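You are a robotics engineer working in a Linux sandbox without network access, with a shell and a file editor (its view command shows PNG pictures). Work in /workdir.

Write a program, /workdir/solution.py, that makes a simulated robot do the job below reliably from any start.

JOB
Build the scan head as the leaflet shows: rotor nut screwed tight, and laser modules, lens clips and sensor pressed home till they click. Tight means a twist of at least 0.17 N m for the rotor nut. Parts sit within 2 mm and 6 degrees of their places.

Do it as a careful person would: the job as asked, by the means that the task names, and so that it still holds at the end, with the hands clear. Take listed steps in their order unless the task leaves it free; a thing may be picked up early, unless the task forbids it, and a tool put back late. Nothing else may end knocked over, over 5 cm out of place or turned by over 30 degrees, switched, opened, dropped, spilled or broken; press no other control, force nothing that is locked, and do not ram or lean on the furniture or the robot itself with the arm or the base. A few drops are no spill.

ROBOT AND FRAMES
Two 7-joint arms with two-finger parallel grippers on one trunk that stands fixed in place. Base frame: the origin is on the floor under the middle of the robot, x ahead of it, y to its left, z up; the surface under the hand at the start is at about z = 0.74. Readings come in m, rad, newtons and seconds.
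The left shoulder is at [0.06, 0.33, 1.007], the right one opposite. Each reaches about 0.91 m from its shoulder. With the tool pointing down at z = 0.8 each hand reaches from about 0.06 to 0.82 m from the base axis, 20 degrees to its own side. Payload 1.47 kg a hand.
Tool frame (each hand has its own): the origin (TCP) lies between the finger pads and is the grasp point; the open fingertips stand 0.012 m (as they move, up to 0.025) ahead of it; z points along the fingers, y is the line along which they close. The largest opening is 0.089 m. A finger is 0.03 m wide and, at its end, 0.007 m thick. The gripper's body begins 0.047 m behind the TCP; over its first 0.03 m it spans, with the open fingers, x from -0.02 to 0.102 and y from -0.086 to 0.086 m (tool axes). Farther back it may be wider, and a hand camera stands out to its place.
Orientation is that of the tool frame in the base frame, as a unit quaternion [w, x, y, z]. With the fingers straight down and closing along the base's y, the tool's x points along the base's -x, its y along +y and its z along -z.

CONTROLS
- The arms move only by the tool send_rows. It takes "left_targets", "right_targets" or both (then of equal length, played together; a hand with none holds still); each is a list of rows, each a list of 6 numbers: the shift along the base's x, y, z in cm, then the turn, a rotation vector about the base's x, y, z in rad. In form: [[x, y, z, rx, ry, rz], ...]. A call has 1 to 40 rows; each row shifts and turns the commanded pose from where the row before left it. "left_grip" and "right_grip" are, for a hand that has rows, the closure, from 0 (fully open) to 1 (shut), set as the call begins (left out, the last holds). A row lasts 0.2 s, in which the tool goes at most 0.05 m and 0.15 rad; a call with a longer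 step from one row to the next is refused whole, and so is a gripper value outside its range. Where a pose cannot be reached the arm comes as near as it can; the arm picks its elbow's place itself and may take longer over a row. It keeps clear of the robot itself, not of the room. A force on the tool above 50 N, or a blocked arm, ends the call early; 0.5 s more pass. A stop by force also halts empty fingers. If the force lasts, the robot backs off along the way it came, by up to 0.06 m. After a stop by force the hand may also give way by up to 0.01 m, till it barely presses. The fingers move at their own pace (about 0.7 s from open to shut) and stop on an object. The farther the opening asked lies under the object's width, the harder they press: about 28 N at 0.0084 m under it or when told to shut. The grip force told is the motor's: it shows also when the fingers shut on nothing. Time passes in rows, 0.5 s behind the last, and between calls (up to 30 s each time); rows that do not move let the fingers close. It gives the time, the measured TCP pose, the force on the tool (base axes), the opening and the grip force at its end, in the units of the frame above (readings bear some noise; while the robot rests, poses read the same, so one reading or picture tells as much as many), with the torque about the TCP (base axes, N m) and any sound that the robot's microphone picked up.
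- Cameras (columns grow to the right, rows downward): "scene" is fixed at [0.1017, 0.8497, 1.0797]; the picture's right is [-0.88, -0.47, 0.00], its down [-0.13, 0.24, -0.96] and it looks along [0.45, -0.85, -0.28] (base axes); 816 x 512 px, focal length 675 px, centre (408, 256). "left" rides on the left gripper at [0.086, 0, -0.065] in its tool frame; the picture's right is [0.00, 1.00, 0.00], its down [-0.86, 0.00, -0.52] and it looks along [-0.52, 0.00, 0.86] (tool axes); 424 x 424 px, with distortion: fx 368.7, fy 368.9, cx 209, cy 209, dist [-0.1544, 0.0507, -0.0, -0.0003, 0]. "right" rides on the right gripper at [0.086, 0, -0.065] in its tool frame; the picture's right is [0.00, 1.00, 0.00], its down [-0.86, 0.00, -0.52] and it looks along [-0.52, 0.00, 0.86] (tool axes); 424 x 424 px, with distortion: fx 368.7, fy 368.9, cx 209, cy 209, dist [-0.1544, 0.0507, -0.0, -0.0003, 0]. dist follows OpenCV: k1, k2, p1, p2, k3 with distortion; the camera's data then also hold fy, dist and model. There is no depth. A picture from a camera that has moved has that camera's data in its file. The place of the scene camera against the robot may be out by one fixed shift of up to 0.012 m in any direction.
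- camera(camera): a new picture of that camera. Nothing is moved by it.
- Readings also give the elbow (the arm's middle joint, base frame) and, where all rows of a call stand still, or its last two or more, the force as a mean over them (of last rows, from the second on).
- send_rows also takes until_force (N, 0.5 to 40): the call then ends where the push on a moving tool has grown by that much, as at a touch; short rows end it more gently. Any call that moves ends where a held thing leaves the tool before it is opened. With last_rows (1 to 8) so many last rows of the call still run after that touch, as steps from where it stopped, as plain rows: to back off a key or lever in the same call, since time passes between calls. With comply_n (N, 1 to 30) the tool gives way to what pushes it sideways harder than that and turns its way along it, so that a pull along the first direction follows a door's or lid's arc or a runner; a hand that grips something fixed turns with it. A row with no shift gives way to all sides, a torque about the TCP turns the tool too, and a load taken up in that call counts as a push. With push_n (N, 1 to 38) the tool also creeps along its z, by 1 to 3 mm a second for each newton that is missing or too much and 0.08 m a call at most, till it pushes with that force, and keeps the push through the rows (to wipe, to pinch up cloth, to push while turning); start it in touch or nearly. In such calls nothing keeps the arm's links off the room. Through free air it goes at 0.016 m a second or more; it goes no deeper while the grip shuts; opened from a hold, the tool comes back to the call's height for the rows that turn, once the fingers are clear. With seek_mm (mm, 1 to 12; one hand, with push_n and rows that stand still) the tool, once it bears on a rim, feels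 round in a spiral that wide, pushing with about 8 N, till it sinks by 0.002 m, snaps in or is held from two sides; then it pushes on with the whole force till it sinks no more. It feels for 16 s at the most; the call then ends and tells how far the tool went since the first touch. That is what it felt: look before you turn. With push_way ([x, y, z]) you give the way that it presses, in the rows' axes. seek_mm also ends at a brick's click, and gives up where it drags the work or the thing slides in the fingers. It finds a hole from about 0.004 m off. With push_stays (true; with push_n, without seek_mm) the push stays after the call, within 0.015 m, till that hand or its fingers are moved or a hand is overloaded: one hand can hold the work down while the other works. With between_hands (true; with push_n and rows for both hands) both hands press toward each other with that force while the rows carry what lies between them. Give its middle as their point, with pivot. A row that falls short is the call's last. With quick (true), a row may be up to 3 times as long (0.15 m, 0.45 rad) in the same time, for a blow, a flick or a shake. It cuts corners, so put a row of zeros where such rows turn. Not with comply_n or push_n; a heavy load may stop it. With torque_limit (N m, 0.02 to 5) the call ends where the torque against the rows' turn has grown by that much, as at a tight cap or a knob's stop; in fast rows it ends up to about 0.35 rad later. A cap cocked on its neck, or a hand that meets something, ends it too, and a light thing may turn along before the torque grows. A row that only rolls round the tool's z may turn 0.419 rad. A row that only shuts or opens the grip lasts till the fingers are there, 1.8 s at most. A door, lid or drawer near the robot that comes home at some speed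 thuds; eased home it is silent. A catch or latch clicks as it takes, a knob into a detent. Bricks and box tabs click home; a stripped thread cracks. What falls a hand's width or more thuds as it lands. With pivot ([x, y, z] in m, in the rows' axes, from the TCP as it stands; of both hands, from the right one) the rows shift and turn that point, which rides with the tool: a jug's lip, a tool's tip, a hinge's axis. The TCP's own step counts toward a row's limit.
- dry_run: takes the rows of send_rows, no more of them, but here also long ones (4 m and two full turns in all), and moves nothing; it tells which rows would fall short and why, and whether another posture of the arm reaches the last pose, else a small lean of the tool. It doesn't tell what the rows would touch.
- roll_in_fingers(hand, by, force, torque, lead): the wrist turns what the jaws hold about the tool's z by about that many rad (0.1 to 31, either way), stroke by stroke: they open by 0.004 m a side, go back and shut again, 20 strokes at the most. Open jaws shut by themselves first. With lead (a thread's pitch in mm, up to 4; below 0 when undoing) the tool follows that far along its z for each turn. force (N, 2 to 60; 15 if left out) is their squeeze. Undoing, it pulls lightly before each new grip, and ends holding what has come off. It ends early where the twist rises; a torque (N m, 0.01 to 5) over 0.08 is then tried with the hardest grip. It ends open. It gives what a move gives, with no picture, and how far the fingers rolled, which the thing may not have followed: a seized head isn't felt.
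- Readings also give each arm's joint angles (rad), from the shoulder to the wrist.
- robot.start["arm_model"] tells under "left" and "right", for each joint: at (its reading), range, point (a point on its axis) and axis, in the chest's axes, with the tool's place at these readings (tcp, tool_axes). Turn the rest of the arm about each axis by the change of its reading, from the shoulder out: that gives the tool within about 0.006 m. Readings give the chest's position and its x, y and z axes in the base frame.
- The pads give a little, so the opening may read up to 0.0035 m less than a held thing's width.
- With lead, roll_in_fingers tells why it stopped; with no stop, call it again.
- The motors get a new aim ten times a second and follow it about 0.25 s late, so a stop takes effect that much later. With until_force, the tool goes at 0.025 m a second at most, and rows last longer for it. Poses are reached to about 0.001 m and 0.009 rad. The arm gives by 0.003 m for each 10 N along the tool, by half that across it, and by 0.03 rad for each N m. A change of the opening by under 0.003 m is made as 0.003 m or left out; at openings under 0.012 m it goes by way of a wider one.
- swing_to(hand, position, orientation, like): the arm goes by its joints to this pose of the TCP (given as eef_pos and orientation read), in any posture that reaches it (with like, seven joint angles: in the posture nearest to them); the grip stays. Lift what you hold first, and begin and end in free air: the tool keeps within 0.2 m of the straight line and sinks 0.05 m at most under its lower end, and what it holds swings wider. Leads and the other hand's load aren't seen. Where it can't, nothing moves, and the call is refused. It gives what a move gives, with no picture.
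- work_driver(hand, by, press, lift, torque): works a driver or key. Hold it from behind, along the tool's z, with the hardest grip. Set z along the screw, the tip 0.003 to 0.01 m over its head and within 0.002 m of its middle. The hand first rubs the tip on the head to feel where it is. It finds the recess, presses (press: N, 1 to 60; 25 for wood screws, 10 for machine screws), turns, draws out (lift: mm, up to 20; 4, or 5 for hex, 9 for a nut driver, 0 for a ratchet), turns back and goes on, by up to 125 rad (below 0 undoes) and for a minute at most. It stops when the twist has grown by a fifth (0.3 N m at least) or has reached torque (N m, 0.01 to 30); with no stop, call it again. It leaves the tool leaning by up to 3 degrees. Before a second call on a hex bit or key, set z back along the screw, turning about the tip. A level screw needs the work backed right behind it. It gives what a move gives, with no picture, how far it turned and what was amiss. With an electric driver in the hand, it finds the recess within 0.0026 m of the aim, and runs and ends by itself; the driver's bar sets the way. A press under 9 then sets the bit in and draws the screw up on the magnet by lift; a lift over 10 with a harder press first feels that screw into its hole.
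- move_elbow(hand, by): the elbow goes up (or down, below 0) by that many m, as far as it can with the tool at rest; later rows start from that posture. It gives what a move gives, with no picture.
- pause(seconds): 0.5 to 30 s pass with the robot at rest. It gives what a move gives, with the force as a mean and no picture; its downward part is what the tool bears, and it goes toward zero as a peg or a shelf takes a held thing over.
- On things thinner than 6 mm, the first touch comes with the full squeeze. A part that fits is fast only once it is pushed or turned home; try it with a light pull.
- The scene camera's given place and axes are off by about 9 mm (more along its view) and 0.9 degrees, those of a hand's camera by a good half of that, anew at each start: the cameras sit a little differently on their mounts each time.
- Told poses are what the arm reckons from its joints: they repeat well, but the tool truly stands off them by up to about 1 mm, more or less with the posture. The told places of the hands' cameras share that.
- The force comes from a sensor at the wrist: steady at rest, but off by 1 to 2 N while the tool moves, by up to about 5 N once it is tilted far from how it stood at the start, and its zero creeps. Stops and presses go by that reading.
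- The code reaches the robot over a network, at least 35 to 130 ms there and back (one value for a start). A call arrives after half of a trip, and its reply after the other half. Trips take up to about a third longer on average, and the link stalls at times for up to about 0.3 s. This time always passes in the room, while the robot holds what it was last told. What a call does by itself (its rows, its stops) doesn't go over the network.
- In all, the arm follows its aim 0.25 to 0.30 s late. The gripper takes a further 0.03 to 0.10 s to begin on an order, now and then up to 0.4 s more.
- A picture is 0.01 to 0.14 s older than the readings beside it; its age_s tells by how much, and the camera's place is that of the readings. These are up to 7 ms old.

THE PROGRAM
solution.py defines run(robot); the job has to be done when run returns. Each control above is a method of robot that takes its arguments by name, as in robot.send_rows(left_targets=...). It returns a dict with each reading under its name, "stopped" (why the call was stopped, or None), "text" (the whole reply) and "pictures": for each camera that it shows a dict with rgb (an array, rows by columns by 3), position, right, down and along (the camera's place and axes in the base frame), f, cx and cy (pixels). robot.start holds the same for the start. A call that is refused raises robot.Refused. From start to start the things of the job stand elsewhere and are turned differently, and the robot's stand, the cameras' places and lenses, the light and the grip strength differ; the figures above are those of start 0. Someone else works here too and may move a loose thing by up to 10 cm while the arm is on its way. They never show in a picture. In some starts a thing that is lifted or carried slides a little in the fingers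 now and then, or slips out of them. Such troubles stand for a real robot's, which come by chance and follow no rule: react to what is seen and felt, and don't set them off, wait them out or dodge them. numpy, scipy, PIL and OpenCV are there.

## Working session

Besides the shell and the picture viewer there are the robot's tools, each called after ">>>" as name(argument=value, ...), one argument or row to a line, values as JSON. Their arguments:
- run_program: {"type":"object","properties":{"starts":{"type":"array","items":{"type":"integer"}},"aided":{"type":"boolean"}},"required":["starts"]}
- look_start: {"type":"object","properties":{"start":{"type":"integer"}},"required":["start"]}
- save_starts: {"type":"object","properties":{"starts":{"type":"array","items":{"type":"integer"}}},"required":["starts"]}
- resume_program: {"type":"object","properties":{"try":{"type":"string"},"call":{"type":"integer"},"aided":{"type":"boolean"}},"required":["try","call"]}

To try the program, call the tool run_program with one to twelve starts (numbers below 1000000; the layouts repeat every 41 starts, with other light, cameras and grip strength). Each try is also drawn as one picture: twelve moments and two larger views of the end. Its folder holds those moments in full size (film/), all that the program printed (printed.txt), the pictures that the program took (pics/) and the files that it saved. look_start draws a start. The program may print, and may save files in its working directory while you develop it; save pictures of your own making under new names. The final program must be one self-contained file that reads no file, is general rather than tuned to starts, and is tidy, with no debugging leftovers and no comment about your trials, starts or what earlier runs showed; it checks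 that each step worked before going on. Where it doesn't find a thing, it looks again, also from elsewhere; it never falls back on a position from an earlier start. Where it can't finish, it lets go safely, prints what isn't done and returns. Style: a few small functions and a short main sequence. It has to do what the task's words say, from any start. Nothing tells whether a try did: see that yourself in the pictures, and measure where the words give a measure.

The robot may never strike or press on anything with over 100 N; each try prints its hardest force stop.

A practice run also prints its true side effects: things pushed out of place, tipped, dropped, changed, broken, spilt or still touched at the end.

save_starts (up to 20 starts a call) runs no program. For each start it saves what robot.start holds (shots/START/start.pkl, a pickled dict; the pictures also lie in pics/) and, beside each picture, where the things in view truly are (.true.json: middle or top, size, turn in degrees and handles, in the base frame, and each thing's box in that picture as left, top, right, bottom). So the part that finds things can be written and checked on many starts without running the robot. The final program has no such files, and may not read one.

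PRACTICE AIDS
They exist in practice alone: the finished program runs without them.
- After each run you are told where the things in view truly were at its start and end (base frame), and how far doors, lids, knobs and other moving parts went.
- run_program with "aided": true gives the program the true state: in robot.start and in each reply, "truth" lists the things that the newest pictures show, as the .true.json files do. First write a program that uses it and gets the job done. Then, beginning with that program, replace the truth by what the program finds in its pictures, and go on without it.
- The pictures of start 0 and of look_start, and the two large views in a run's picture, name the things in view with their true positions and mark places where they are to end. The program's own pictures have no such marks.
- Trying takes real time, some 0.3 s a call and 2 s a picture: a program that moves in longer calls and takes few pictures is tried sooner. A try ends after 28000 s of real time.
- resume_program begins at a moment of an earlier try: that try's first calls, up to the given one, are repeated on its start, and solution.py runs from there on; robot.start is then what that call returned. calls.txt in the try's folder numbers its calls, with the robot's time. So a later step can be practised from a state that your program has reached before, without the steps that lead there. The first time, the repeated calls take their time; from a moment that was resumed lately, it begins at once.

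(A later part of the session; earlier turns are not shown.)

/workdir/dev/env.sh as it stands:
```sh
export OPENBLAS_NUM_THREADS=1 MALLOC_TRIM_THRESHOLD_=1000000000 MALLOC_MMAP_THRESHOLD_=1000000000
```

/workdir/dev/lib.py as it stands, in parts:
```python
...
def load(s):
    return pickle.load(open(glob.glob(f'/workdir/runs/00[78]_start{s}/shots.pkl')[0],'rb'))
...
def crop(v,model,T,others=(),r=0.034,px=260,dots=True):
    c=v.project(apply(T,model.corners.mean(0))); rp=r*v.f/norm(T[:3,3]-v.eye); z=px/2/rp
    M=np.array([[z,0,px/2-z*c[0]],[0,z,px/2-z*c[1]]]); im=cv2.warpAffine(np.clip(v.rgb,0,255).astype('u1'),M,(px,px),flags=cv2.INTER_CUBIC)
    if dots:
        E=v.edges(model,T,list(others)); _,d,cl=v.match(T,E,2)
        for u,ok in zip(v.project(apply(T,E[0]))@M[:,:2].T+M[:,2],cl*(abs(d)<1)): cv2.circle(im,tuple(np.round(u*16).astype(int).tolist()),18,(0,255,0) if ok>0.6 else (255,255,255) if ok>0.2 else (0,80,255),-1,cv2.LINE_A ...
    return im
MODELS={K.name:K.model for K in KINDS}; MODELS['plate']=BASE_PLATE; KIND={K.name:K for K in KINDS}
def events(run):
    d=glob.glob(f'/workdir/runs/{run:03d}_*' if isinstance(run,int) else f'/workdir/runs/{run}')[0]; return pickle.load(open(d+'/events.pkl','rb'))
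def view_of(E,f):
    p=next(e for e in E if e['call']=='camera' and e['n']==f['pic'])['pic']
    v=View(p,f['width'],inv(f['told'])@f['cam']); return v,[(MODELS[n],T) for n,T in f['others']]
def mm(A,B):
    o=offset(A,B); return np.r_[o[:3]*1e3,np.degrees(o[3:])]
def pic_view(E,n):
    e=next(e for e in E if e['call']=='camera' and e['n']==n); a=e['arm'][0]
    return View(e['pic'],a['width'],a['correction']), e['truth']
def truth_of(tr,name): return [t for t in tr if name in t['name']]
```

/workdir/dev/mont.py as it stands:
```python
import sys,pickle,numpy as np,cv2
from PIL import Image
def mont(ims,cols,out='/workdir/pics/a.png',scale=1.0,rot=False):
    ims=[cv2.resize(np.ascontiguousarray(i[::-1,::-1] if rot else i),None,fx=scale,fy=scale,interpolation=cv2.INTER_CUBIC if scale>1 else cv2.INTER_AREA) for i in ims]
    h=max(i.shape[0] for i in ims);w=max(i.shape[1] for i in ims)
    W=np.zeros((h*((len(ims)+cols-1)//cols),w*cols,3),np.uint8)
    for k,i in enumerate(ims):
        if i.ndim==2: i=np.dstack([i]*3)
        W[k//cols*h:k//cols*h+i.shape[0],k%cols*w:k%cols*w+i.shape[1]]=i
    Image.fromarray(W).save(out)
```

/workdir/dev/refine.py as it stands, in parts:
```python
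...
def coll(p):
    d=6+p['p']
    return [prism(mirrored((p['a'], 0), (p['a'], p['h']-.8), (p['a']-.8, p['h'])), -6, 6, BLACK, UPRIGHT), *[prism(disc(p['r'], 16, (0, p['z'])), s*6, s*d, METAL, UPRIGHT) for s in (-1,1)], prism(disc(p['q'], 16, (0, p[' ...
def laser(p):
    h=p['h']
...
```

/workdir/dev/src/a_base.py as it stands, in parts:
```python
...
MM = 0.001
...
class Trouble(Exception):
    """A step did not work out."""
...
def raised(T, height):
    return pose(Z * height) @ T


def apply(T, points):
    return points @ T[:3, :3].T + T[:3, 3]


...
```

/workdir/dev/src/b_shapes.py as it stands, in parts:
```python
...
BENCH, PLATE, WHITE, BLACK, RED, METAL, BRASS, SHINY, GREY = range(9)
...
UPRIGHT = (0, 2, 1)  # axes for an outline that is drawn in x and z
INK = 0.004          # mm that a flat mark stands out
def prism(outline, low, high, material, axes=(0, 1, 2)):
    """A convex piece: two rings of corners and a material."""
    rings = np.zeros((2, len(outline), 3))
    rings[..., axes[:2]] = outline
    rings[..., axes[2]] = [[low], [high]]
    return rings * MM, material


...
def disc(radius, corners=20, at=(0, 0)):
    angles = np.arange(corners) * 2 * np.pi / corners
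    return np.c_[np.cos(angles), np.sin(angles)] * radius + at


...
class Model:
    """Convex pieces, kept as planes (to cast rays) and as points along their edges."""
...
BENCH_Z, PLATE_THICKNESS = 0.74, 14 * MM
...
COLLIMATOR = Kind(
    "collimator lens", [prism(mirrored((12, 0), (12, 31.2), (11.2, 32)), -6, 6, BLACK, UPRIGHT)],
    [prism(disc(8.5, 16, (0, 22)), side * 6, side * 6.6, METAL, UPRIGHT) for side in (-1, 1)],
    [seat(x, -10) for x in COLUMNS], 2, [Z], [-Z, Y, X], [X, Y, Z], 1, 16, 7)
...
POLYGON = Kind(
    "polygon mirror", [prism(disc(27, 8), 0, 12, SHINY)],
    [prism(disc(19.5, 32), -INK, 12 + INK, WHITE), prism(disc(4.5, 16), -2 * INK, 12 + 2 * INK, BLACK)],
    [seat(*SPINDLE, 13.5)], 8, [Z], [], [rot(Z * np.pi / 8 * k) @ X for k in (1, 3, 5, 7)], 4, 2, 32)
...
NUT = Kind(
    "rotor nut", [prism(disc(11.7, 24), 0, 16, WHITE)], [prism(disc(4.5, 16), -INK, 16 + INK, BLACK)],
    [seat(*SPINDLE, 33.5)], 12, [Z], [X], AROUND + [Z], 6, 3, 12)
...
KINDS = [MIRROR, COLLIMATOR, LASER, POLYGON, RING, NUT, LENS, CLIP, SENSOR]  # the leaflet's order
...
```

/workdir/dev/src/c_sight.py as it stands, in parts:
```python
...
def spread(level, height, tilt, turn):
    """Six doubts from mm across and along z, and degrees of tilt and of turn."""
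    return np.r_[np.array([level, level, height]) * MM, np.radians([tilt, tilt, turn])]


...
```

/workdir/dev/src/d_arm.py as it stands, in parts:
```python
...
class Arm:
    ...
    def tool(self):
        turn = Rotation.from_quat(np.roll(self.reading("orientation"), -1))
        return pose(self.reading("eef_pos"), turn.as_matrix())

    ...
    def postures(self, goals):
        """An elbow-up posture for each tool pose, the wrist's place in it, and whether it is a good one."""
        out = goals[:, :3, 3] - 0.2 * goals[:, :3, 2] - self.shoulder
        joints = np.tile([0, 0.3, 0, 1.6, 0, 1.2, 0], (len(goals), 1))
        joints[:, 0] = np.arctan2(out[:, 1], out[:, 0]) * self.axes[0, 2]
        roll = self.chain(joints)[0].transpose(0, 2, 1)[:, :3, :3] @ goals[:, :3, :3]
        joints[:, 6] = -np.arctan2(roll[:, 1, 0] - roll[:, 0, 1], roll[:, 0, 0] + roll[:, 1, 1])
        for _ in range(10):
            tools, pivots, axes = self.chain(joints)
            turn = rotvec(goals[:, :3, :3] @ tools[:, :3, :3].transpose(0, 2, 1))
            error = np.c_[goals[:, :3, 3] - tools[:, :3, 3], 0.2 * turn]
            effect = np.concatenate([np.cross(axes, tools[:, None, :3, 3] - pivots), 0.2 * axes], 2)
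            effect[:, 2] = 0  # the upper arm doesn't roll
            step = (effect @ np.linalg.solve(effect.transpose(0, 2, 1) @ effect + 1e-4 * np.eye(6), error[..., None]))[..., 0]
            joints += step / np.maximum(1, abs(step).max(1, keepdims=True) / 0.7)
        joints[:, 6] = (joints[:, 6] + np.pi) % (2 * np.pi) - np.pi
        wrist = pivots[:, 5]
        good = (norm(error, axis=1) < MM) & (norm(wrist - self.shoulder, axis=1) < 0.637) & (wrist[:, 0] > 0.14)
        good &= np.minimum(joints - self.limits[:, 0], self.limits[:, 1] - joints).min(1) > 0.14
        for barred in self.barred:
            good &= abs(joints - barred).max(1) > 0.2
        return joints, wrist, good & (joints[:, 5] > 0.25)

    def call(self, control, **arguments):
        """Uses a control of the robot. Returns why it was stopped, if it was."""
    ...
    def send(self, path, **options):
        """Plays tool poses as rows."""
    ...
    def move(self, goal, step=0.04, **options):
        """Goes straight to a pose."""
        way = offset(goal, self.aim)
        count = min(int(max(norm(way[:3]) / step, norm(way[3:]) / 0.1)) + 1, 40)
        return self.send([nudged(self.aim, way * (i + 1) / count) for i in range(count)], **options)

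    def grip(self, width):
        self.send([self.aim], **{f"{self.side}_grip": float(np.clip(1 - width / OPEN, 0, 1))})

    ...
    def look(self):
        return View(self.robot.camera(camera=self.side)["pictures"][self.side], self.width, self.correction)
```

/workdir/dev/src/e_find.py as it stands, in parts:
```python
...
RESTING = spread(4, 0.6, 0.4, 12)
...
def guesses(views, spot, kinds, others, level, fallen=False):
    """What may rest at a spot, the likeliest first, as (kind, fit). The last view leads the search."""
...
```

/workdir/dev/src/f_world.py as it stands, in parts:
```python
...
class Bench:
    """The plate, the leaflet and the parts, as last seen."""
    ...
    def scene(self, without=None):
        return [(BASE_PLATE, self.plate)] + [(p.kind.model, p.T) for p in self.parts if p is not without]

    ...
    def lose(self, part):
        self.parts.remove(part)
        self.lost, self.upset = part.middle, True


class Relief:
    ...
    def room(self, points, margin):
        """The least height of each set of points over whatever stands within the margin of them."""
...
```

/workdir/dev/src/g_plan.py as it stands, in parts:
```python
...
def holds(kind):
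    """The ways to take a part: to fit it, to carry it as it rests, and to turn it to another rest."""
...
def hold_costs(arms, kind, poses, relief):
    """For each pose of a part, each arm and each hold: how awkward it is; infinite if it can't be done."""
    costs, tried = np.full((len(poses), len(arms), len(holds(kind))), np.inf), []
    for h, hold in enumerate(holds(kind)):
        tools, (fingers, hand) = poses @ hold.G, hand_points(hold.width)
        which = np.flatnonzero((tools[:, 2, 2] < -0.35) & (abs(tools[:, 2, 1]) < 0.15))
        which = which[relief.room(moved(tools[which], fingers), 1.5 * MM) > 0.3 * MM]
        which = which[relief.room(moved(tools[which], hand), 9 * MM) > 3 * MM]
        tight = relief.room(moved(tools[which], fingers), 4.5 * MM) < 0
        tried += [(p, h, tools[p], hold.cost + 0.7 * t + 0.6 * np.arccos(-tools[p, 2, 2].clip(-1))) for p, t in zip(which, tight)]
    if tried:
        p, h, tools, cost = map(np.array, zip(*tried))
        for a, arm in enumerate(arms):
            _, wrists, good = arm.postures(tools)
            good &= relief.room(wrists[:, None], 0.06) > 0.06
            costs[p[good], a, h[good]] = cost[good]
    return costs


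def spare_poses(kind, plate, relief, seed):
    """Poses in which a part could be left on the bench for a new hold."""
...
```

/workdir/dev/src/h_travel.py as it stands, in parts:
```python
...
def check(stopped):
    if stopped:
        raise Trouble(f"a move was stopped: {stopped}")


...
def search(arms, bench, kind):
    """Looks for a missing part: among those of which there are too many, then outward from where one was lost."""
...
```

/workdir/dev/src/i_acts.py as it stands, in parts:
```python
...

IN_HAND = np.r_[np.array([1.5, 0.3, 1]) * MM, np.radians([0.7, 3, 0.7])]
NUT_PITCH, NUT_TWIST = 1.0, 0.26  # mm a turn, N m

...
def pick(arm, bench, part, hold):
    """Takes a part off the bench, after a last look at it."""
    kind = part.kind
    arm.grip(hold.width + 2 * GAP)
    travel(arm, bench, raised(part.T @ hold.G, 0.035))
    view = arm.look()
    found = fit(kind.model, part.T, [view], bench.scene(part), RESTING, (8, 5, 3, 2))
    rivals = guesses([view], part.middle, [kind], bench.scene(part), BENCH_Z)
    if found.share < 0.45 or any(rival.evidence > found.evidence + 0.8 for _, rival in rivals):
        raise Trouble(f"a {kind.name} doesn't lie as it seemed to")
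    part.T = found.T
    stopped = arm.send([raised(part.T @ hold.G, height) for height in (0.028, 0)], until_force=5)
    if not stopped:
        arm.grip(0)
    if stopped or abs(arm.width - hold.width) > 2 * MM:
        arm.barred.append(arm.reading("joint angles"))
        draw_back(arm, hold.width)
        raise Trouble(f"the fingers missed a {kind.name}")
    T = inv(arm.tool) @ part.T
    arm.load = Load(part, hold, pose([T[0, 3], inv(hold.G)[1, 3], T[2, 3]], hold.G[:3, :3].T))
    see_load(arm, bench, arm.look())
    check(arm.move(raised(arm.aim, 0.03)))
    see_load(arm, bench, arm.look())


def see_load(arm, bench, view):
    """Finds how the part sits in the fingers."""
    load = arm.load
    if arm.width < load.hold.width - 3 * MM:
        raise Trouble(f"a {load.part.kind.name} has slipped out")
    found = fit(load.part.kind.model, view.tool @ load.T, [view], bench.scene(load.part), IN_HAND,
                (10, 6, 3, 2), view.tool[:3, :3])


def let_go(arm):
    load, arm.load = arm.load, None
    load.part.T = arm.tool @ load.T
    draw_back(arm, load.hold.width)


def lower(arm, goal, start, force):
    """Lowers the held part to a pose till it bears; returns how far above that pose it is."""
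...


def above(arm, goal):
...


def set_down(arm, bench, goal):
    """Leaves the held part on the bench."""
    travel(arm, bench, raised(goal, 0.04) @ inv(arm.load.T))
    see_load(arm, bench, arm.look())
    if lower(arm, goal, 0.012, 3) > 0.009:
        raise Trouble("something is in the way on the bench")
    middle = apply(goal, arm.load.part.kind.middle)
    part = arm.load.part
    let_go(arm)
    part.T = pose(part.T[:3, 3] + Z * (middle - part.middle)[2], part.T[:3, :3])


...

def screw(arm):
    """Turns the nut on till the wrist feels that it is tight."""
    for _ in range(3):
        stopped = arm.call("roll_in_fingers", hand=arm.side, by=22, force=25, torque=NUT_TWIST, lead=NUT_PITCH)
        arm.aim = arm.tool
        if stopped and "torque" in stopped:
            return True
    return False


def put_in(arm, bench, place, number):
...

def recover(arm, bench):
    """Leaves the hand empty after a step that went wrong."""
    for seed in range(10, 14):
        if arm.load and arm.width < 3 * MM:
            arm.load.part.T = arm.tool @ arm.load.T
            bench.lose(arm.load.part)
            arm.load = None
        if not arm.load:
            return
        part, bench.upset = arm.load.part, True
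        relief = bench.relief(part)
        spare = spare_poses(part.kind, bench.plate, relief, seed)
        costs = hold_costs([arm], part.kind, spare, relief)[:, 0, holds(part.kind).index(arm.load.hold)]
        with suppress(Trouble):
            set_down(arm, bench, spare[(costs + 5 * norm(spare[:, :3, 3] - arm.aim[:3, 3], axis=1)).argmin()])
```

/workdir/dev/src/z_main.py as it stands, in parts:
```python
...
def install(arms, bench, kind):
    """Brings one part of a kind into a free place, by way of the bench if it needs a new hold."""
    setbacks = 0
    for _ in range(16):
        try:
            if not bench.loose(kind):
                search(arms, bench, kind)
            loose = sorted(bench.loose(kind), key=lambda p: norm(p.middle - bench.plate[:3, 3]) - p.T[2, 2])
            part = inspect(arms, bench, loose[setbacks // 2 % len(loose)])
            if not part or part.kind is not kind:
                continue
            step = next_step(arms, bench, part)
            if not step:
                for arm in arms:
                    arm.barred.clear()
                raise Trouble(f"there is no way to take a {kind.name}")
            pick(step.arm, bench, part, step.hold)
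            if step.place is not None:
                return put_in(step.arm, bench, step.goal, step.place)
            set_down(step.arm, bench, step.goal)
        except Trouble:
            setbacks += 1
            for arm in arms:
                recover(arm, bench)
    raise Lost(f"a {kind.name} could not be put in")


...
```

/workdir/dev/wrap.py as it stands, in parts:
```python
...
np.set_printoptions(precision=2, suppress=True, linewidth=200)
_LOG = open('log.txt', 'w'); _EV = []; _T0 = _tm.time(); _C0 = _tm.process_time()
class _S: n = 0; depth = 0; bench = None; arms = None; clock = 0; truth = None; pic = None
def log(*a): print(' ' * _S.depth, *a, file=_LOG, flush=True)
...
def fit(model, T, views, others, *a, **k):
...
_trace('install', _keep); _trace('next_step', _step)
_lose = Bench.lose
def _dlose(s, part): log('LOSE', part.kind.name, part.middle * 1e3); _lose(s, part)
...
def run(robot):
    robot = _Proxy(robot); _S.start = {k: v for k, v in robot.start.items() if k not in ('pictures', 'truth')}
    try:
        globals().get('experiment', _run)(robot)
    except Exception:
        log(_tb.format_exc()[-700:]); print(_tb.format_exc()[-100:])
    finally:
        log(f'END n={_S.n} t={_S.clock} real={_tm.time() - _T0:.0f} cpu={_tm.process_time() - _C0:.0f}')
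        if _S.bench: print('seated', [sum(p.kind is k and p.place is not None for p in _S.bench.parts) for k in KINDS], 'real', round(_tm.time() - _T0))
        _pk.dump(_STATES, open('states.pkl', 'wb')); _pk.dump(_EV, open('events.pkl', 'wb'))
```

```bash
cd /workdir/dev; . ./env.sh; cat > t11.py <<'E'
from lib import *
ims=[]
E=events('020_start2'); v,tr=pic_view(E,464); t=truth_of(tr,'polygon')[0]
g=guesses([v],np.array(t['centre']),[POLYGON],[],BENCH_Z); ims+=[crop(v,POLYGON.model,g[0][1].T,r=.033,px=420)]
for run,ns in (('020_start2',(188,)),('020_start1',(496,508,514,156))):
    E=events(run)
    for n in ns:
        f=next(e for e in E if e['call']=='fit' and e['pic']==n)
        v,o=view_of(E,f); m=MODELS[f['model']]; g=fit(m,f['T0'],[v],o,*f['args'])
        ims+=[crop(v,m,g.T,o,r=KIND[f['model']].radius*1.2,px=420)]
mont(ims,3)
E
python t11.py
```

```text
(no output)
```

View /workdir/pics/a.png

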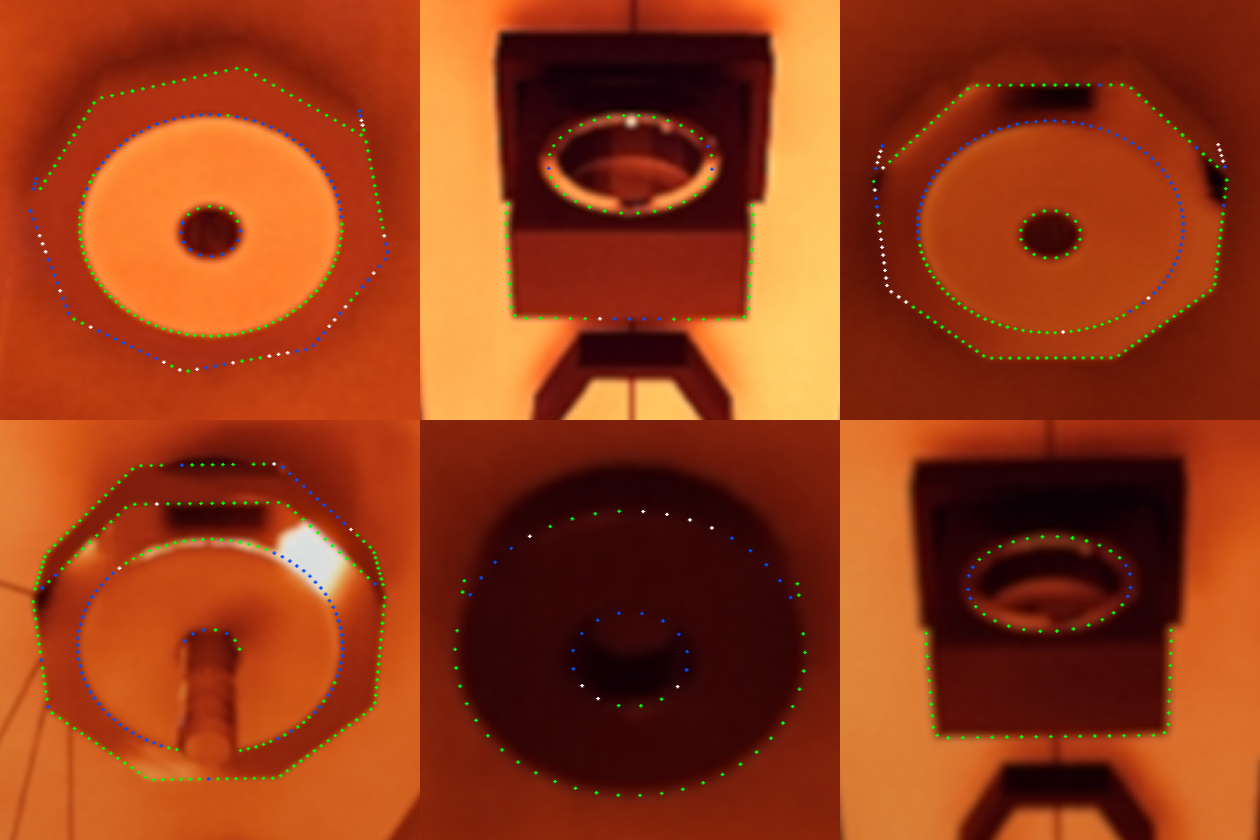

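```bash
cd /workdir/dev; . ./env.sh; cat > t13.py <<'E'
from lib import *
D=[];C=[]
for run,ns in (('020_start2',(464,468,466,470,474)),('020_start1',(469,487,491,496))):
    E=events(run)
    for n in ns:
        v,tr=pic_view(E,n); t=truth_of(tr,'polygon')[0]
        D.append((v,guesses([v],np.array(t['centre']),[POLYGON],[],BENCH_Z)[0][1].T))
    for f in E:
        if f['call']=='fit' and f['model']=='collimator lens' and f['caller'] in('put_in','pick'):
            C.append((*view_of(E,f),f['T0'] if f['caller']=='put_in' else f['T'],spread(2,2,2,4) if f['caller']=='put_in' else RESTING))
for r in (18.7,19,19.3):
  for h in (INK,.3,.6):
    m=Model([prism(disc(27,8),0,12,SHINY),prism(disc(r,32),11,12+h,WHITE),prism(disc(4.5,16),11,12+h+INK,BLACK)])
    f=[fit(m,T,[v],[],RESTING) for v,T in D]; print(r,h,np.round([g.share for g in f],2),np.mean([g.T[2,3]-.74 for g in f]).round(4))
for r in (8.6,8.9,9.2):
  for p in (.2,.6,1):
    m=Model(COLLIMATOR.solids+[prism(disc(r,16,(0,22)),s*6,s*(6+p),METAL,UPRIGHT) for s in (-1,1)])
    f=[fit(m,T,[v],o,sp) for v,o,T,sp in C]; print(r,p,np.mean([g.share for g in f]).round(2),np.mean([mm(g.T,c[2])[2] for g,c in zip(f,C) if c[3] is not RESTING]).round(2))
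E
python t13.py
```

```text
18.7 0.004 [0.72 0.74 0.96 0.95 0.96 0.82 0.83 0.82 0.78] 0.0003
18.7 0.3 [0.68 0.69 0.96 0.94 0.96 0.79 0.81 0.8  0.81] 0.0001
18.7 0.6 [0.68 0.69 0.95 0.94 0.95 0.8  0.8  0.79 0.81] -0.0
19 0.004 [0.72 0.73 0.96 0.95 0.96 0.83 0.84 0.83 0.79] -0.0001
19 0.3 [0.67 0.69 0.95 0.94 0.96 0.79 0.8  0.8  0.81] -0.0002
19 0.6 [0.67 0.68 0.95 0.94 0.96 0.76 0.76 0.78 0.81] -0.0003
19.3 0.004 [0.72 0.73 0.96 0.95 0.96 0.67 0.68 0.75 0.78] -0.0006
19.3 0.3 [0.66 0.66 0.96 0.94 0.96 0.69 0.7  0.73 0.8 ] -0.0006
19.3 0.6 [0.61 0.63 0.95 0.94 0.96 0.67 0.67 0.72 0.7 ] -0.0006
8.6 0.2 0.85 1.36
8.6 0.6 0.88 1.18
8.6 1 0.9 0.93
8.9 0.2 0.88 1.32
8.9 0.6 0.94 1.16
8.9 1 0.95 0.93
9.2 0.2 0.89 1.17
9.2 0.6 0.89 1.06
9.2 1 0.89 0.79
```

```bash
cd /workdir/dev; . ./env.sh; cat > ed.py <<'E'
class Ed:
    def __init__(s,f): s.f='/workdir/dev/'+f; s.t=open(s.f).read()
    def rep(s,a,b):
        assert s.t.count(a)==1,(s.t.count(a),a)
        s.t=s.t.replace(a,b); open(s.f,'w').write(s.t); return s
    def fn(s,name,new):
        """replace a top-level def/class"""
        import re
        m=re.search(r'^(@[^\n]*\n)*(def|class) '+name+r'\b.*?(?=\n\n\n|\Z)',s.t,re.S|re.M); assert m,name
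        rest=s.t[m.end():]
        s.t=s.t[:m.start()]+new.strip('\n')+(rest or '\n') if new else s.t[:m.start()]+rest.lstrip('\n')
        open(s.f,'w').write(s.t); return s
E
python - <<'E'
from ed import Ed
e=Ed('src/b_shapes.py')
e.rep("disc(19.5, 32)","disc(18.9, 32)")
e.rep("""-6, 6, BLACK, UPRIGHT)],
    [prism(disc(8.5, 16, (0, 22)), side * 6, side * 6.6, METAL, UPRIGHT) for side in (-1, 1)],""","""-6, 6, BLACK, UPRIGHT),
                        *[prism(disc(8.9, 16, (0, 22)), s * 6, s * 6.9, METAL, UPRIGHT) for s in (-1, 1)]], [],""")
e=Ed('src/d_arm.py')
e.rep("(norm(wrist - self.shoulder, axis=1) < 0.637)","(norm(wrist - self.shoulder, axis=1) < 0.64)")
e=Ed('src/g_plan.py')
e.rep("""            good &= relief.room(wrists[:, None], 0.06) > 0.06
            costs[p[good], a, h[good]] = cost[good]""","""            stretch = norm(wrists - arm.shoulder, axis=1)
            good &= (relief.room(wrists[:, None], 0.06) > 0.06) & (stretch < 0.633)
            costs[p[good], a, h[good]] = (cost + 4 * np.maximum(stretch - 0.55, 0))[good]""")
e=Ed('src/f_world.py')
e.rep("        self.lost, self.upset = part.middle, True","        self.lost = part.middle")
e=Ed('src/i_acts.py')
e.rep("IN_HAND = np.r_[np.array([1.5, 0.3, 1]) * MM, np.radians([0.7, 3, 0.7])]\nNUT_PITCH, NUT_TWIST = 1.0, 0.26  # mm a turn, N m","NUT_PITCH, NUT_THREAD, NUT_TWIST = 1.0, 6.5 * MM, 0.24  # mm a turn; how far it is screwed down; N m")
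e.rep("""    see_load(arm, bench, arm.look())
    check(arm.move(raised(arm.aim, 0.03)))
    see_load(arm, bench, arm.look())
""","")
e.fn('see_load','')
e.rep("""    see_load(arm, bench, arm.look())
    if lower""","""    if lower""")
e.rep("    see_load(arm, bench, view)\n","")
e.fn('screw','''
def screw(arm):
    """Turns the nut on till the wrist feels that it is tight."""
    for _ in range(5):
        stopped = arm.call("roll_in_fingers", hand=arm.side, by=22, force=25, torque=NUT_TWIST, lead=NUT_PITCH)
        arm.aim = arm.tool
        if stopped and "torque asked" in stopped:
            return True
    return False
''')
e.fn('put_in','''
def sink(arm, kind, rest):
    """Lowers the held part into its place by feel, and presses it till it clicks if it is to."""
    arm.heard = ""
    if lower(arm, rest, (kind.entry + 4) * MM - NUT_THREAD * (kind is NUT), 4) > 1.5 * MM or kind.clicks:
        arm.send([arm.aim], push_n=18 if kind.clicks else 8, seek_mm=3)
    if kind.clicks and "snap" not in arm.heard and above(arm, rest) < 6 * MM:
        arm.send([arm.aim] * 8, push_n=30)
    if "snap" not in arm.heard and (above(arm, rest) > 4.5 * MM or kind.clicks):
        raise Trouble(f"a {kind.name} did not go in")


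def put_in(arm, bench, place, number):
    """Puts the held part into its place by sight and feel, lets go and checks it."""
    part, kind = arm.load.part, arm.load.part.kind
    seen = line_up(arm, bench, place)
    sink(arm, kind, raised(seen, NUT_THREAD * (kind is NUT)))
    if kind is NUT:
        screw(arm)
    let_go(arm)
    part.place = number
    found = fit(kind.model, seen, [arm.look()], bench.scene(part), spread(0.7, 3, 2, 3), (8, 5, 3, 2))
    part.T = place
''')
e.fn('recover','''
def recover(arm, bench):
    """Leaves the hand empty after a step that went wrong."""
    for seed in range(10, 14):
        if not arm.load:
            return
        part, bench.upset = arm.load.part, True
        arm.grip(0)
        if arm.width < 2 * MM:
            part.T, arm.load = arm.tool @ arm.load.T, None
            return bench.lose(part)
        relief = bench.relief(part)
        spare = spare_poses(part.kind, bench.plate, relief, seed)
        costs = hold_costs([arm], part.kind, spare, relief)[:, 0, holds(part.kind).index(arm.load.hold)]
        with suppress(Trouble):
            set_down(arm, bench, spare[(costs + 5 * norm(spare[:, :3, 3] - arm.aim[:3, 3], axis=1)).argmin()])
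''')
e=Ed('src/z_main.py')
e.rep("    setbacks = 0\n","    setbacks = 0\n    for arm in arms:\n        arm.barred.clear()\n")
e=Ed('wrap.py')
e.rep("_EV = [];","")
e.rep("class _S:","""class _Ev:
    f = open('events.pkl', 'wb')
    def append(s, e): _pk.dump(e, s.f); s.f.flush()
_EV = _Ev()
class _S:""")
e.rep("; _pk.dump(_EV, open('events.pkl', 'wb'))","")
e.rep("_lose = Bench.lose","""_line_up = line_up
def line_up(arm, bench, place):
    r = _line_up(arm, bench, place); c = apply(arm.tool @ arm.load.T, arm.load.part.kind.middle)
    t = _S.truth and min(_S.truth, key=lambda t: norm(c - t['centre']))
    if t and norm(c - t['centre']) < 0.02: log('SLIDE', arm.load.part.kind.name, 'tool frame', (t['centre'] - c) @ arm.tool[:3, :3] * 1e3, 'tilt', t['tilt'])
    return r
_lose = Bench.lose""")
e=Ed('lib.py')
e.rep("return pickle.load(open(d+'/events.pkl','rb'))","""f=open(d+'/events.pkl','rb'); E=[]
    try:
        while True: E.append(pickle.load(f))
    except (EOFError,pickle.UnpicklingError): pass
    return E[0] if isinstance(E[0],list) else E""")
e.rep("[0]; f=open","[0]; f=open")
E
python - <<'E'
from lib import *
for k in KINDS: print(k.name,len(holds(k)),sorted({h.width for h in holds(k)}),sum(h.fitting for h in holds(k)))
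E
./build.sh dev
```

```text
beam mirror 138 [np.float64(0.012), np.float64(0.028), np.float64(0.034)] 2
collimator lens 174 [np.float64(0.0138), np.float64(0.024), np.float64(0.032)] 2
laser module 216 [np.float64(0.02), np.float64(0.03), np.float64(0.0428)] 2
polygon mirror 72 [np.float64(0.0499)] 8
clamp ring 48 [np.float64(0.0077), np.float64(0.0262)] 12
rotor nut 144 [np.float64(0.016), np.float64(0.0234)] 12
long scan lens 36 [np.float64(0.0238), np.float64(0.026)] 2
lens clip 124 [np.float64(0.0138), np.float64(0.0298)] 2
sensor 216 [np.float64(0.018), np.float64(0.03)] 4
1323 ../solution.py
```

>>> run_program(
  starts=[3,4,5,6,7,8],
  aided=true,
)

```text
start 3: the program ran to its end; ended at 788 s after 332 calls; force stops 0; side effects: none; picture: runs/021_start3/film.png
truly, at the start (base frame, m): collimator lens middle [0.352, 0.182, 0.756], turned 86.0 degrees; beam mirror middle [0.339, 0.112, 0.757], turned -60.0 degrees; collimator lens middle [0.645, 0.306, 0.756], turned 77.0 degrees; beam mirror middle [0.695, 0.25, 0.757], turned -70.0 degrees; collimator lens middle [0.528, 0.325, 0.756], turned -3.0 degrees; beam mirror middle [0.611, 0.412, 0.757], turned -180.0 degrees; collimator lens middle [0.616, 0.345, 0.756], turned 160.0 degrees; beam mirror middle [0.689, -0.062, 0.757], turned 71.0 degrees; polygon mirror middle [0.608, -0.315, 0.746], turned 9.0 degrees; clamp ring middle [0.568, -0.203, 0.744], turned -90.0 degrees; long scan lens middle [0.401, -0.221, 0.753], turned 64.0 degrees; laser module middle [0.389, 0.247, 0.75], turned 72.0 degrees; laser module middle [0.731, 0.336, 0.75], turned 144.0 degrees; laser module middle [0.433, 0.347, 0.75], turned 9.0 degrees; laser module middle [0.657, 0.178, 0.75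], turned -18.0 degrees; rotor nut middle [0.335, -0.257, 0.748], turned 163.0 degrees
truly, at the end (base frame, m): collimator lens middle [0.49, 0.165, 0.77], turned -90.0 degrees; beam mirror middle [0.545, 0.115, 0.771], turned -45.0 degrees; collimator lens middle [0.49, 0.065, 0.77], turned -90.0 degrees; beam mirror middle [0.545, 0.165, 0.771], turned -45.0 degrees; collimator lens middle [0.49, 0.115, 0.77], turned -90.0 degrees; beam mirror middle [0.545, 0.065, 0.771], turned -45.0 degrees; collimator lens middle [0.49, 0.015, 0.77], turned -90.0 degrees; beam mirror middle [0.544, 0.015, 0.771], turned -45.0 degrees; polygon mirror middle [0.608, -0.315, 0.746], turned 9.0 degrees; clamp ring middle [0.568, -0.203, 0.744], turned -90.0 degrees; long scan lens middle [0.401, -0.221, 0.753], turned 64.0 degrees; laser module middle [0.432, 0.015, 0.769], turned -90.0 degrees; laser module middle [0.731, 0.336, 0.75], turned 99.0 degrees; laser module middle [0.433, 0.347, 0.75], turned 9.0 degrees; laser module middle [0.509, 0.257, 0.75], turned -111.0 degrees; rotor nut middle [0.335, -0.257, 0.748], turned 163.0 degrees
aise Lost(f"a {kind.name} could not be put in")
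<run_path>.Lost: a laser module could not be put in

seated [4, 4, 1, 0, 0, 0, 0, 0, 0] real 980

start 4: the program ran to its end; ended at 725 s after 287 calls; force stops 0; side effects: none; picture: runs/021_start4/film.png
truly, at the start (base frame, m): collimator lens middle [0.451, 0.218, 0.756], turned -10.0 degrees; beam mirror middle [0.421, 0.375, 0.757], turned -19.0 degrees; collimator lens middle [0.409, 0.329, 0.756], turned -80.0 degrees; beam mirror middle [0.691, 0.228, 0.757], turned 84.0 degrees; collimator lens middle [0.586, 0.408, 0.756], turned 144.0 degrees; beam mirror middle [0.405, 0.046, 0.757], turned 135.0 degrees; collimator lens middle [0.702, -0.023, 0.756], turned -157.0 degrees; beam mirror middle [0.422, 0.274, 0.757], turned -111.0 degrees; polygon mirror middle [0.477, -0.22, 0.746], turned -145.0 degrees; clamp ring middle [0.599, -0.269, 0.744], turned -140.0 degrees; long scan lens middle [0.662, -0.277, 0.753], turned -81.0 degrees; laser module middle [0.61, 0.33, 0.75], turned -148.0 degrees; laser module middle [0.511, 0.33, 0.75], turned -84.0 degrees; laser module middle [0.686, 0.309, 0.75], turned 150.0 degrees; laser module middle [0.817, 0.249, 0.75], turned -152.0 degrees; rotor nut middle [0.557, -0.21, 0.748], turned 104.0 degrees
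truly, at the end (base frame, m): collimator lens middle [0.54, 0.165, 0.77], turned 90.0 degrees; collimator lens middle [0.54, 0.065, 0.77], turned 90.0 degrees; beam mirror middle [0.595, 0.165, 0.771], turned -45.0 degrees; collimator lens middle [0.54, 0.015, 0.77], turned -90.0 degrees; beam mirror middle [0.595, 0.065, 0.771], turned -45.0 degrees; collimator lens middle [0.54, 0.115, 0.77], turned -90.0 degrees; beam mirror middle [0.595, 0.115, 0.771], turned -45.0 degrees; polygon mirror middle [0.477, -0.22, 0.746], turned -145.0 degrees; clamp ring middle [0.599, -0.269, 0.744], turned -140.0 degrees; laser module middle [0.65, 0.334, 0.761], turned 88.0 degrees; laser module middle [0.482, 0.166, 0.769], turned -89.0 degrees; laser module middle [0.686, 0.309, 0.75], turned 150.0 degrees; laser module middle [0.817, 0.249, 0.75], turned -152.0 degrees; rotor nut middle [0.557, -0.21, 0.748], turned 104.0 degrees; lens clip middle [0.694, -0.088, 0.747], turned -3.0 degrees; lens clip middle [0.676, -0.195, 0.747], turned 144.0 degrees
aise Lost(f"a {kind.name} could not be put in")
<run_path>.Lost: a laser module could not be put in

seated [4, 4, 1, 0, 0, 0, 0, 0, 0] real 1004

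start 5: the program ran to its end; ended at 1118 s after 468 calls; force stops 0; side effects: none; picture: runs/021_start5/film.png
truly, at the start (base frame, m): collimator lens middle [0.708, 0.223, 0.756], turned 146.0 degrees; beam mirror middle [0.646, 0.234, 0.757], turned 2.0 degrees; collimator lens middle [0.659, 0.308, 0.756], turned -74.0 degrees; beam mirror middle [0.433, 0.219, 0.757], turned 147.0 degrees; collimator lens middle [0.556, 0.179, 0.756], turned 155.0 degrees; beam mirror middle [0.718, 0.001, 0.757], turned 176.0 degrees; collimator lens middle [0.44, 0.273, 0.756], turned -173.0 degrees; beam mirror middle [0.734, 0.081, 0.757], turned 164.0 degrees; polygon mirror middle [0.396, -0.233, 0.746], turned -171.0 degrees; clamp ring middle [0.702, -0.184, 0.744], turned -128.0 degrees; long scan lens middle [0.479, -0.262, 0.753], turned -115.0 degrees; laser module middle [0.536, 0.323, 0.75], turned -145.0 degrees; laser module middle [0.398, -0.034, 0.75], turned -168.0 degrees; laser module middle [0.505, 0.227, 0.75], turned 154.0 degrees; laser module middle [0.389, 0.296, 0.75], turned -95.0 degrees; rotor nut middle [0.698, -0.046, 0.748], turned 166.0 degrees
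truly, at the end (base frame, m): collimator lens middle [0.54, 0.065, 0.77], turned -90.0 degrees; collimator lens middle [0.539, -0.035, 0.77], turned 90.0 degrees; beam mirror middle [0.595, 0.115, 0.771], turned -45.0 degrees; collimator lens middle [0.539, 0.015, 0.77], turned 90.0 degrees; beam mirror middle [0.595, 0.065, 0.771], turned -45.0 degrees; long scan lens middle [0.479, -0.262, 0.753], turned -115.0 degrees; laser module middle [0.481, 0.065, 0.769], turned -90.0 degrees; laser module middle [0.481, -0.035, 0.769], turned -91.0 degrees; laser module middle [0.481, 0.115, 0.769], turned -90.0 degrees; laser module middle [0.481, 0.015, 0.77], turned -90.0 degrees; lens clip middle [0.606, -0.265, 0.747], turned -62.0 degrees; lens clip middle [0.783, -0.335, 0.747], turned 106.0 degrees; scan head plate middle [0.549, -0.02, 0.77], turned -90.0 degrees; vacuum ejector middle [0.545, 0.445, 0.755], turned -90.0 degrees
se Lost(f"a {kind.name} could not be put in")
<run_path>.Lost: a long scan lens could not be put in

seated [4, 4, 4, 1, 1, 1, 0, 0, 0] real 1127

start 6: the program ran to its end; ended at 1648 s after 649 calls; force stops 0; side effects: none; picture: runs/021_start6/film.png
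truly, at the start (base frame, m): collimator lens middle [0.715, -0.156, 0.756], turned 46.0 degrees; beam mirror middle [0.713, 0.184, 0.757], turned 142.0 degrees; collimator lens middle [0.476, 0.041, 0.756], turned 62.0 degrees; beam mirror middle [0.349, -0.054, 0.757], turned 62.0 degrees; collimator lens middle [0.599, 0.168, 0.756], turned 130.0 degrees; beam mirror middle [0.34, -0.185, 0.757], turned -135.0 degrees; collimator lens middle [0.401, 0.2, 0.756], turned -120.0 degrees; beam mirror middle [0.655, -0.07, 0.757], turned -103.0 degrees; polygon mirror middle [0.351, -0.35, 0.746], turned 4.0 degrees; clamp ring middle [0.476, -0.421, 0.744], turned 33.0 degrees; long scan lens middle [0.566, -0.408, 0.753], turned -5.0 degrees; laser module middle [0.661, 0.174, 0.75], turned 85.0 degrees; laser module middle [0.586, 0.097, 0.75], turned -144.0 degrees; laser module middle [0.369, 0.065, 0.75], turned 28.0 degrees; laser module middle [0.498, 0.132, 0.75], turned -134.0 degrees; rotor nut middle [0.624, -0.485, 0.748], turned 83.0 degrees
truly, at the end (base frame, m): beam mirror middle [0.545, -0.135, 0.771], turned -45.0 degrees; beam mirror middle [0.545, -0.185, 0.771], turned -44.0 degrees; collimator lens middle [0.49, -0.185, 0.77], turned 91.0 degrees; beam mirror middle [0.545, -0.085, 0.771], turned -45.0 degrees; polygon mirror middle [0.562, -0.275, 0.774], turned -90.0 degrees; clamp ring middle [0.562, -0.275, 0.784], turned 137.0 degrees; long scan lens middle [0.478, -0.27, 0.767], turned 90.0 degrees; rotor nut middle [0.562, -0.275, 0.796], turned -180.0 degrees; lens clip middle [0.478, -0.23, 0.775], turned -90.0 degrees; lens clip middle [0.478, -0.31, 0.775], turned -89.0 degrees; beam sensor middle [0.418, -0.313, 0.769],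 turned -90.0 degrees; filter bowl middle [0.48, -0.747, 0.827], turned -90.0 degrees; waste tray middle [0.5, -0.597, 0.757], turned -90.0 degrees; bellows cup middle [0.495, 0.825, 0.759], turned -90.0 degrees
seated [4, 4, 4, 1, 1, 1, 1, 2, 1] real 1544

start 7: the program ran to its end; ended at 1483 s after 637 calls; force stops 0; side effects: none; picture: runs/021_start7/film.png
truly, at the start (base frame, m): collimator lens middle [0.691, 0.018, 0.756], turned -119.0 degrees; beam mirror middle [0.349, -0.233, 0.757], turned 37.0 degrees; collimator lens middle [0.654, -0.07, 0.756], turned -78.0 degrees; beam mirror middle [0.458, 0.134, 0.757], turned -19.0 degrees; collimator lens middle [0.616, 0.173, 0.756], turned -28.0 degrees; beam mirror middle [0.35, 0.085, 0.757], turned -109.0 degrees; collimator lens middle [0.549, 0.152, 0.756], turned -83.0 degrees; beam mirror middle [0.365, 0.14, 0.757], turned 30.0 degrees; polygon mirror middle [0.495, -0.453, 0.746], turned 34.0 degrees; clamp ring middle [0.603, -0.374, 0.744], turned -69.0 degrees; long scan lens middle [0.606, -0.449, 0.753], turned 159.0 degrees; laser module middle [0.43, 0.068, 0.75], turned -80.0 degrees; laser module middle [0.347, -0.019, 0.75], turned -24.0 degrees; laser module middle [0.559, 0.1, 0.75], turned 80.0 degrees; laser module middle [0.671, 0.075, 0.75], turned 94.0 degrees; rotor nut middle [0.69, -0.186, 0.748], turned 62.0 degrees
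truly, at the end (base frame, m): collimator lens middle [0.49, -0.035, 0.77], turned 89.0 degrees; beam mirror middle [0.543, -0.187, 0.771], turned -46.0 degrees; collimator lens middle [0.489, -0.086, 0.77], turned 89.0 degrees; beam mirror middle [0.544, -0.086, 0.771], turned -45.0 degrees; collimator lens middle [0.488, -0.186, 0.77], turned -91.0 degrees; beam mirror middle [0.544, -0.036, 0.771], turned -46.0 degrees; collimator lens middle [0.489, -0.136, 0.77], turned 89.0 degrees; beam mirror middle [0.544, -0.136, 0.771], turned -46.0 degrees; polygon mirror middle [0.559, -0.277, 0.774], turned -91.0 degrees; clamp ring middle [0.559, -0.276, 0.784], turned 50.0 degrees; long scan lens middle [0.475, -0.27, 0.767], turned -91.0 degrees; laser module middle [0.431, -0.085, 0.769], turned -90.0 degrees; laser module middle [0.432, -0.035, 0.769], turned -91.0 degrees; laser module middle [0.43, -0.135, 0.769], turned -91.0 degrees; laser module middle [0.43, -0.185, 0.769], turned -90.0 degrees; rotor nut middle [0.559, -0.277, 0.796], turned 171.0 degrees
seated [4, 4, 4, 1, 1, 1, 1, 2, 1] real 1290

start 8: the program ran to its end; ended at 1552 s after 638 calls; force stops 0; side effects: none; picture: runs/021_start8/film.png
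truly, at the start (base frame, m): collimator lens middle [0.343, 0.178, 0.756], turned 48.0 degrees; beam mirror middle [0.6, 0.214, 0.757], turned 49.0 degrees; collimator lens middle [0.472, 0.249, 0.756], turned 73.0 degrees; beam mirror middle [0.739, 0.238, 0.757], turned 42.0 degrees; collimator lens middle [0.639, 0.33, 0.756], turned -36.0 degrees; beam mirror middle [0.357, 0.099, 0.757], turned -56.0 degrees; collimator lens middle [0.413, 0.192, 0.756], turned 90.0 degrees; beam mirror middle [0.48, 0.329, 0.757], turned -175.0 degrees; polygon mirror middle [0.52, -0.255, 0.746], turned -90.0 degrees; clamp ring middle [0.587, -0.259, 0.744], turned 155.0 degrees; long scan lens middle [0.383, -0.263, 0.753], turned 5.0 degrees; laser module middle [0.464, 0.196, 0.75], turned -180.0 degrees; laser module middle [0.385, 0.285, 0.75], turned -85.0 degrees; laser module middle [0.667, 0.19, 0.75], turned -54.0 degrees; laser module middle [0.651, 0.111, 0.75], turned 141.0 degrees; rotor nut middle [0.639, -0.075, 0.748], turned -125.0 degrees
truly, at the end (base frame, m): collimator lens middle [0.49, 0.065, 0.77], turned -90.0 degrees; beam mirror middle [0.545, 0.065, 0.771], turned -45.0 degrees; collimator lens middle [0.49, 0.015, 0.77], turned -90.0 degrees; beam mirror middle [0.545, -0.035, 0.771], turned -45.0 degrees; collimator lens middle [0.49, -0.035, 0.77], turned 91.0 degrees; beam mirror middle [0.545, 0.115, 0.771], turned -45.0 degrees; collimator lens middle [0.49, 0.115, 0.77], turned -90.0 degrees; beam mirror middle [0.545, 0.015, 0.771], turned -45.0 degrees; polygon mirror middle [0.52, -0.255, 0.746], turned -90.0 degrees; clamp ring middle [0.587, -0.259, 0.744], turned 155.0 degrees; long scan lens middle [0.383, -0.263, 0.753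], turned 5.0 degrees; laser module middle [0.431, 0.115, 0.769], turned -90.0 degrees; laser module middle [0.432, 0.065, 0.769], turned -90.0 degrees; laser module middle [0.432, 0.015, 0.769], turned -90.0 degrees; laser module middle [0.643, 0.125, 0.761], turned -172.0 degrees; rotor nut middle [0.639, -0.075, 0.748], turned -125.0 degrees
aise Lost(f"a {kind.name} could not be put in")
<run_path>.Lost: a laser module could not be put in

seated [4, 4, 3, 0, 0, 0, 0, 0, 0] real 1698
```

```bash
cd /workdir/runs; for s in 3 4 5 6 7 8; do echo == $s; grep  "TROUBLE\|LOSE\|thud\|left the\|leaves" 021_start$s/log.txt | sed 's/^ *//; s/ t=.*STOP/ STOP/' | cut -c1-130 | awk '{k=$0; sub(/\[.*/,"",k); if(k==p){c++}else{if(c)print "   x"c+1; c=0; print}; p=k} END{if(c)print "   x"c+1}' | head -14; done
```

```text
== 3
#265 send l 3  STOP the held thing left the tool 
TROUBLE set_down a move was stopped: stopped in row 3 (left hand): the held thing left the tool; the commanded pose is now the mea
LOSE laser module [601.38 283.13 860.05]
   x3
#285 send l 2  STOP the held thing left the tool 
TROUBLE set_down a move was stopped: stopped in row 2 (left hand): the held thing left the tool; the commanded pose is now the mea
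LOSE laser module [731.71 335.13 800.64]
   x9
LOSE collimator lens [615.11 183.14 751.94]
LOSE laser module [509.31 256.25 750.01]
   x4
== 4
#230 send l 3  STOP the held thing left the tool 
TROUBLE set_down a move was stopped: stopped in row 3 (left hand): the held thing left the tool; the commanded pose is now the mea
LOSE laser module [609.77 329.78 839.81]
   x16
== 5
LOSE long scan lens [ 479.64 -262.35  752.92]
   x16
== 6
#271 swin l 0  STOP the held thing left the tool 
TROUBLE put_in a move was stopped: stopped (left hand): the held thing left the tool; the commanded pose is now the measured one
LOSE laser module [468.56 -32.85 825.37]
LOSE long scan lens [ 565.32 -408.4   752.85]
LOSE rotor nut [319.72 126.44 751.73]
LOSE sensor [ 347.74 -511.5   749.1 ]
LOSE long scan lens [ 565.68 -408.09  752.8 ]
TROUBLE pick the fingers missed a lens clip
#561 swin r 0  STOP the held thing left the tool 
TROUBLE set_down a move was stopped: stopped (right hand): the held thing left the tool; the commanded pose is now the measured on
LOSE lens clip [ 587.07 -396.42  817.51]
== 7
TROUBLE pick the fingers missed a laser module
LOSE sensor [ 404.85 -318.83  748.99]
   x5
== 8
LOSE laser module [666.71 191.07 749.91]
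#276 send l 2  STOP the held thing left the tool 
TROUBLE set_down a move was stopped: stopped in row 2 (left hand): the held thing left the tool; the commanded pose is now the mea
LOSE laser module [576.24 282.84 819.54]
   x2
LOSE sensor [314.4  354.39 749.04]
#350 send l 3  STOP the held thing left the tool 
TROUBLE set_down a move was stopped: stopped in row 3 (left hand): the held thing left the tool; the commanded pose is now the mea
LOSE laser module [582.15 279.21 840.17]
LOSE collimator lens [490.11 382.27 752.  ]
TROUBLE set_down something is in the way on the bench
   x3
#419 send l 4  STOP the held thing left the tool 
TROUBLE set_down a move was stopped: stopped in row 4 (left hand): the held thing left the tool; the commanded pose is now the mea
```

```bash
cd /workdir/runs; for s in 3 4 5 6 7 8; do echo == $s; grep  "SLIDE" 021_start$s/log.txt | sed 's/^ *SLIDE //; s/tool frame//; s/ *\]/]/; s/  */ /g' | awk '{printf "%s; ", substr($0,1,4) substr($0,index($0,"["))}'; echo; done
```

```text
== 3
beam[-0.75 -0.19 0.25] tilt 0; beam[-0.78 0.45 0.39] tilt 0; beam[-0.43 0.36 -0.77] tilt 0; beam[-1.09 0.43 -0.68] tilt 0; coll[-1.57 -0.4 0.52] tilt 1; coll[-0.3 -0.1 0.] tilt 0; coll[-1.33 0.35 0.04] tilt 0; coll[-1.18 0.36 -0.09] tilt 0; lase[-0.15 0.9 0.27] tilt 0; 
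== 4
beam[-0.75 -0.14 -0.6] tilt 0; beam[-0.16 -0.3 0.8] tilt 0; beam[-0.6 0.21 -0.71] tilt 1; beam[-1.61 -0.36 0.66] tilt 1; coll[-0.54 0.8 0.14] tilt 0; coll[-0.72 0.9 1.47] tilt 0; coll[-0.83 0.05 0.91] tilt 0; coll[-1. 0.21 2.07] tilt 0; lase[-0.16 -0.1 -0.21] tilt 1; 
== 5
beam[-0.12 -0.36 0.05] tilt 0; beam[-0.27 -0.23 0.41] tilt 0; beam[-0.25 -0.49 0.52] tilt 0; beam[-0.89 -0.05 -0.25] tilt 0; coll[-0.91 0.25 0.73] tilt 0; coll[-0.82 -0.15 0.75] tilt 0; coll[-0.65 0.25 -0.35] tilt 0; coll[-1.52 0.1 -0.17] tilt 0; lase[-0.48 -0.21 0.93] tilt 1; lase[-0.44 0.55 -0.33] tilt 0; lase[-0.38 0.3 0.54] tilt 0; lase[-0.17 0.3 0.26] tilt 1; poly[0.03 0.51 0.61] tilt 0; clam[ 0.42 -0.65 -0.35] tilt 0; roto[-0.18 0.44 -0.18] tilt 1; 
== 6
beam[1. 0.55 0.01] tilt 0; beam[-1.07 -0.53 -0.62] tilt 0; beam[ 0.44 -0.82 -0.05] tilt 0; beam[-0.26 -0.36 0.26] tilt 0; coll[-0.41 -0.11 1.45] tilt 0; coll[-0.3 1.1 0.72] tilt 0; coll[-1.03 0. 0.75] tilt 0; coll[0.05 0.9 0.74] tilt 1; lase[ 0.3 -0.15 0.81] tilt 0; lase[ 0.28 -0.6 0.64] tilt 0; lase[-0.55 0.25 0.26] tilt 0; lase[-0.34 -0.97 6.43] tilt 1; poly[-1.03 -1. -0.12] tilt 0; clam[-1.81 1.25 0.23] tilt 0; roto[-2.16 1.15 -0.79] tilt 0; long[0.45 0.03 0.29] tilt 0; 
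== 7
beam[ 0.16 -0.13 3.91] tilt 0; beam[-1.07 -0.42 -0.67] tilt 0; beam[-0.01 -0.25 -0.42] tilt 0; beam[-0.14 -0.64 0.16] tilt 0; coll[-0.47 -0.25 0.79] tilt 1; coll[-1.39 -0.75 -0.38] tilt 0; coll[-0.94 -0.65 0.4] tilt 0; coll[-0.96 -0.9 -0.21] tilt 0; lase[-0.72 -0.84 0.19] tilt 0; lase[ 0.01 0.65 -0.48] tilt 0; lase[-1.26 -0.49 -0.38] tilt 0; lase[-0.55 -0.4 0.] tilt 0; poly[-0.35 0.17 0.14] tilt 0; clam[-0.22 -0.01 0.05] tilt 0; roto[ 0.59 -0.03 -0.42] tilt 0; long[-1.52 -0.62 -0.47] tilt 0; 
== 8
beam[ 0.26 -0.02 -0.74] tilt 0; beam[-0.08 0.02 -0.05] tilt 0; beam[-0.47 -0.21 -0.12] tilt 0; beam[-0.85 -0.19 0.25] tilt 0; coll[-1.68 0.2 0.37] tilt 0; coll[-1.09 -0.11 0.13] tilt 0; coll[-1.09 -0.35 -0.06] tilt 0; coll[-1.43 0.1 0.11] tilt 0; lase[-0.18 -0.55 0.59] tilt 0; lase[-0.43 -0.25 0.27] tilt 0; lase[-0.71 0.3 0.59] tilt 0; 
```

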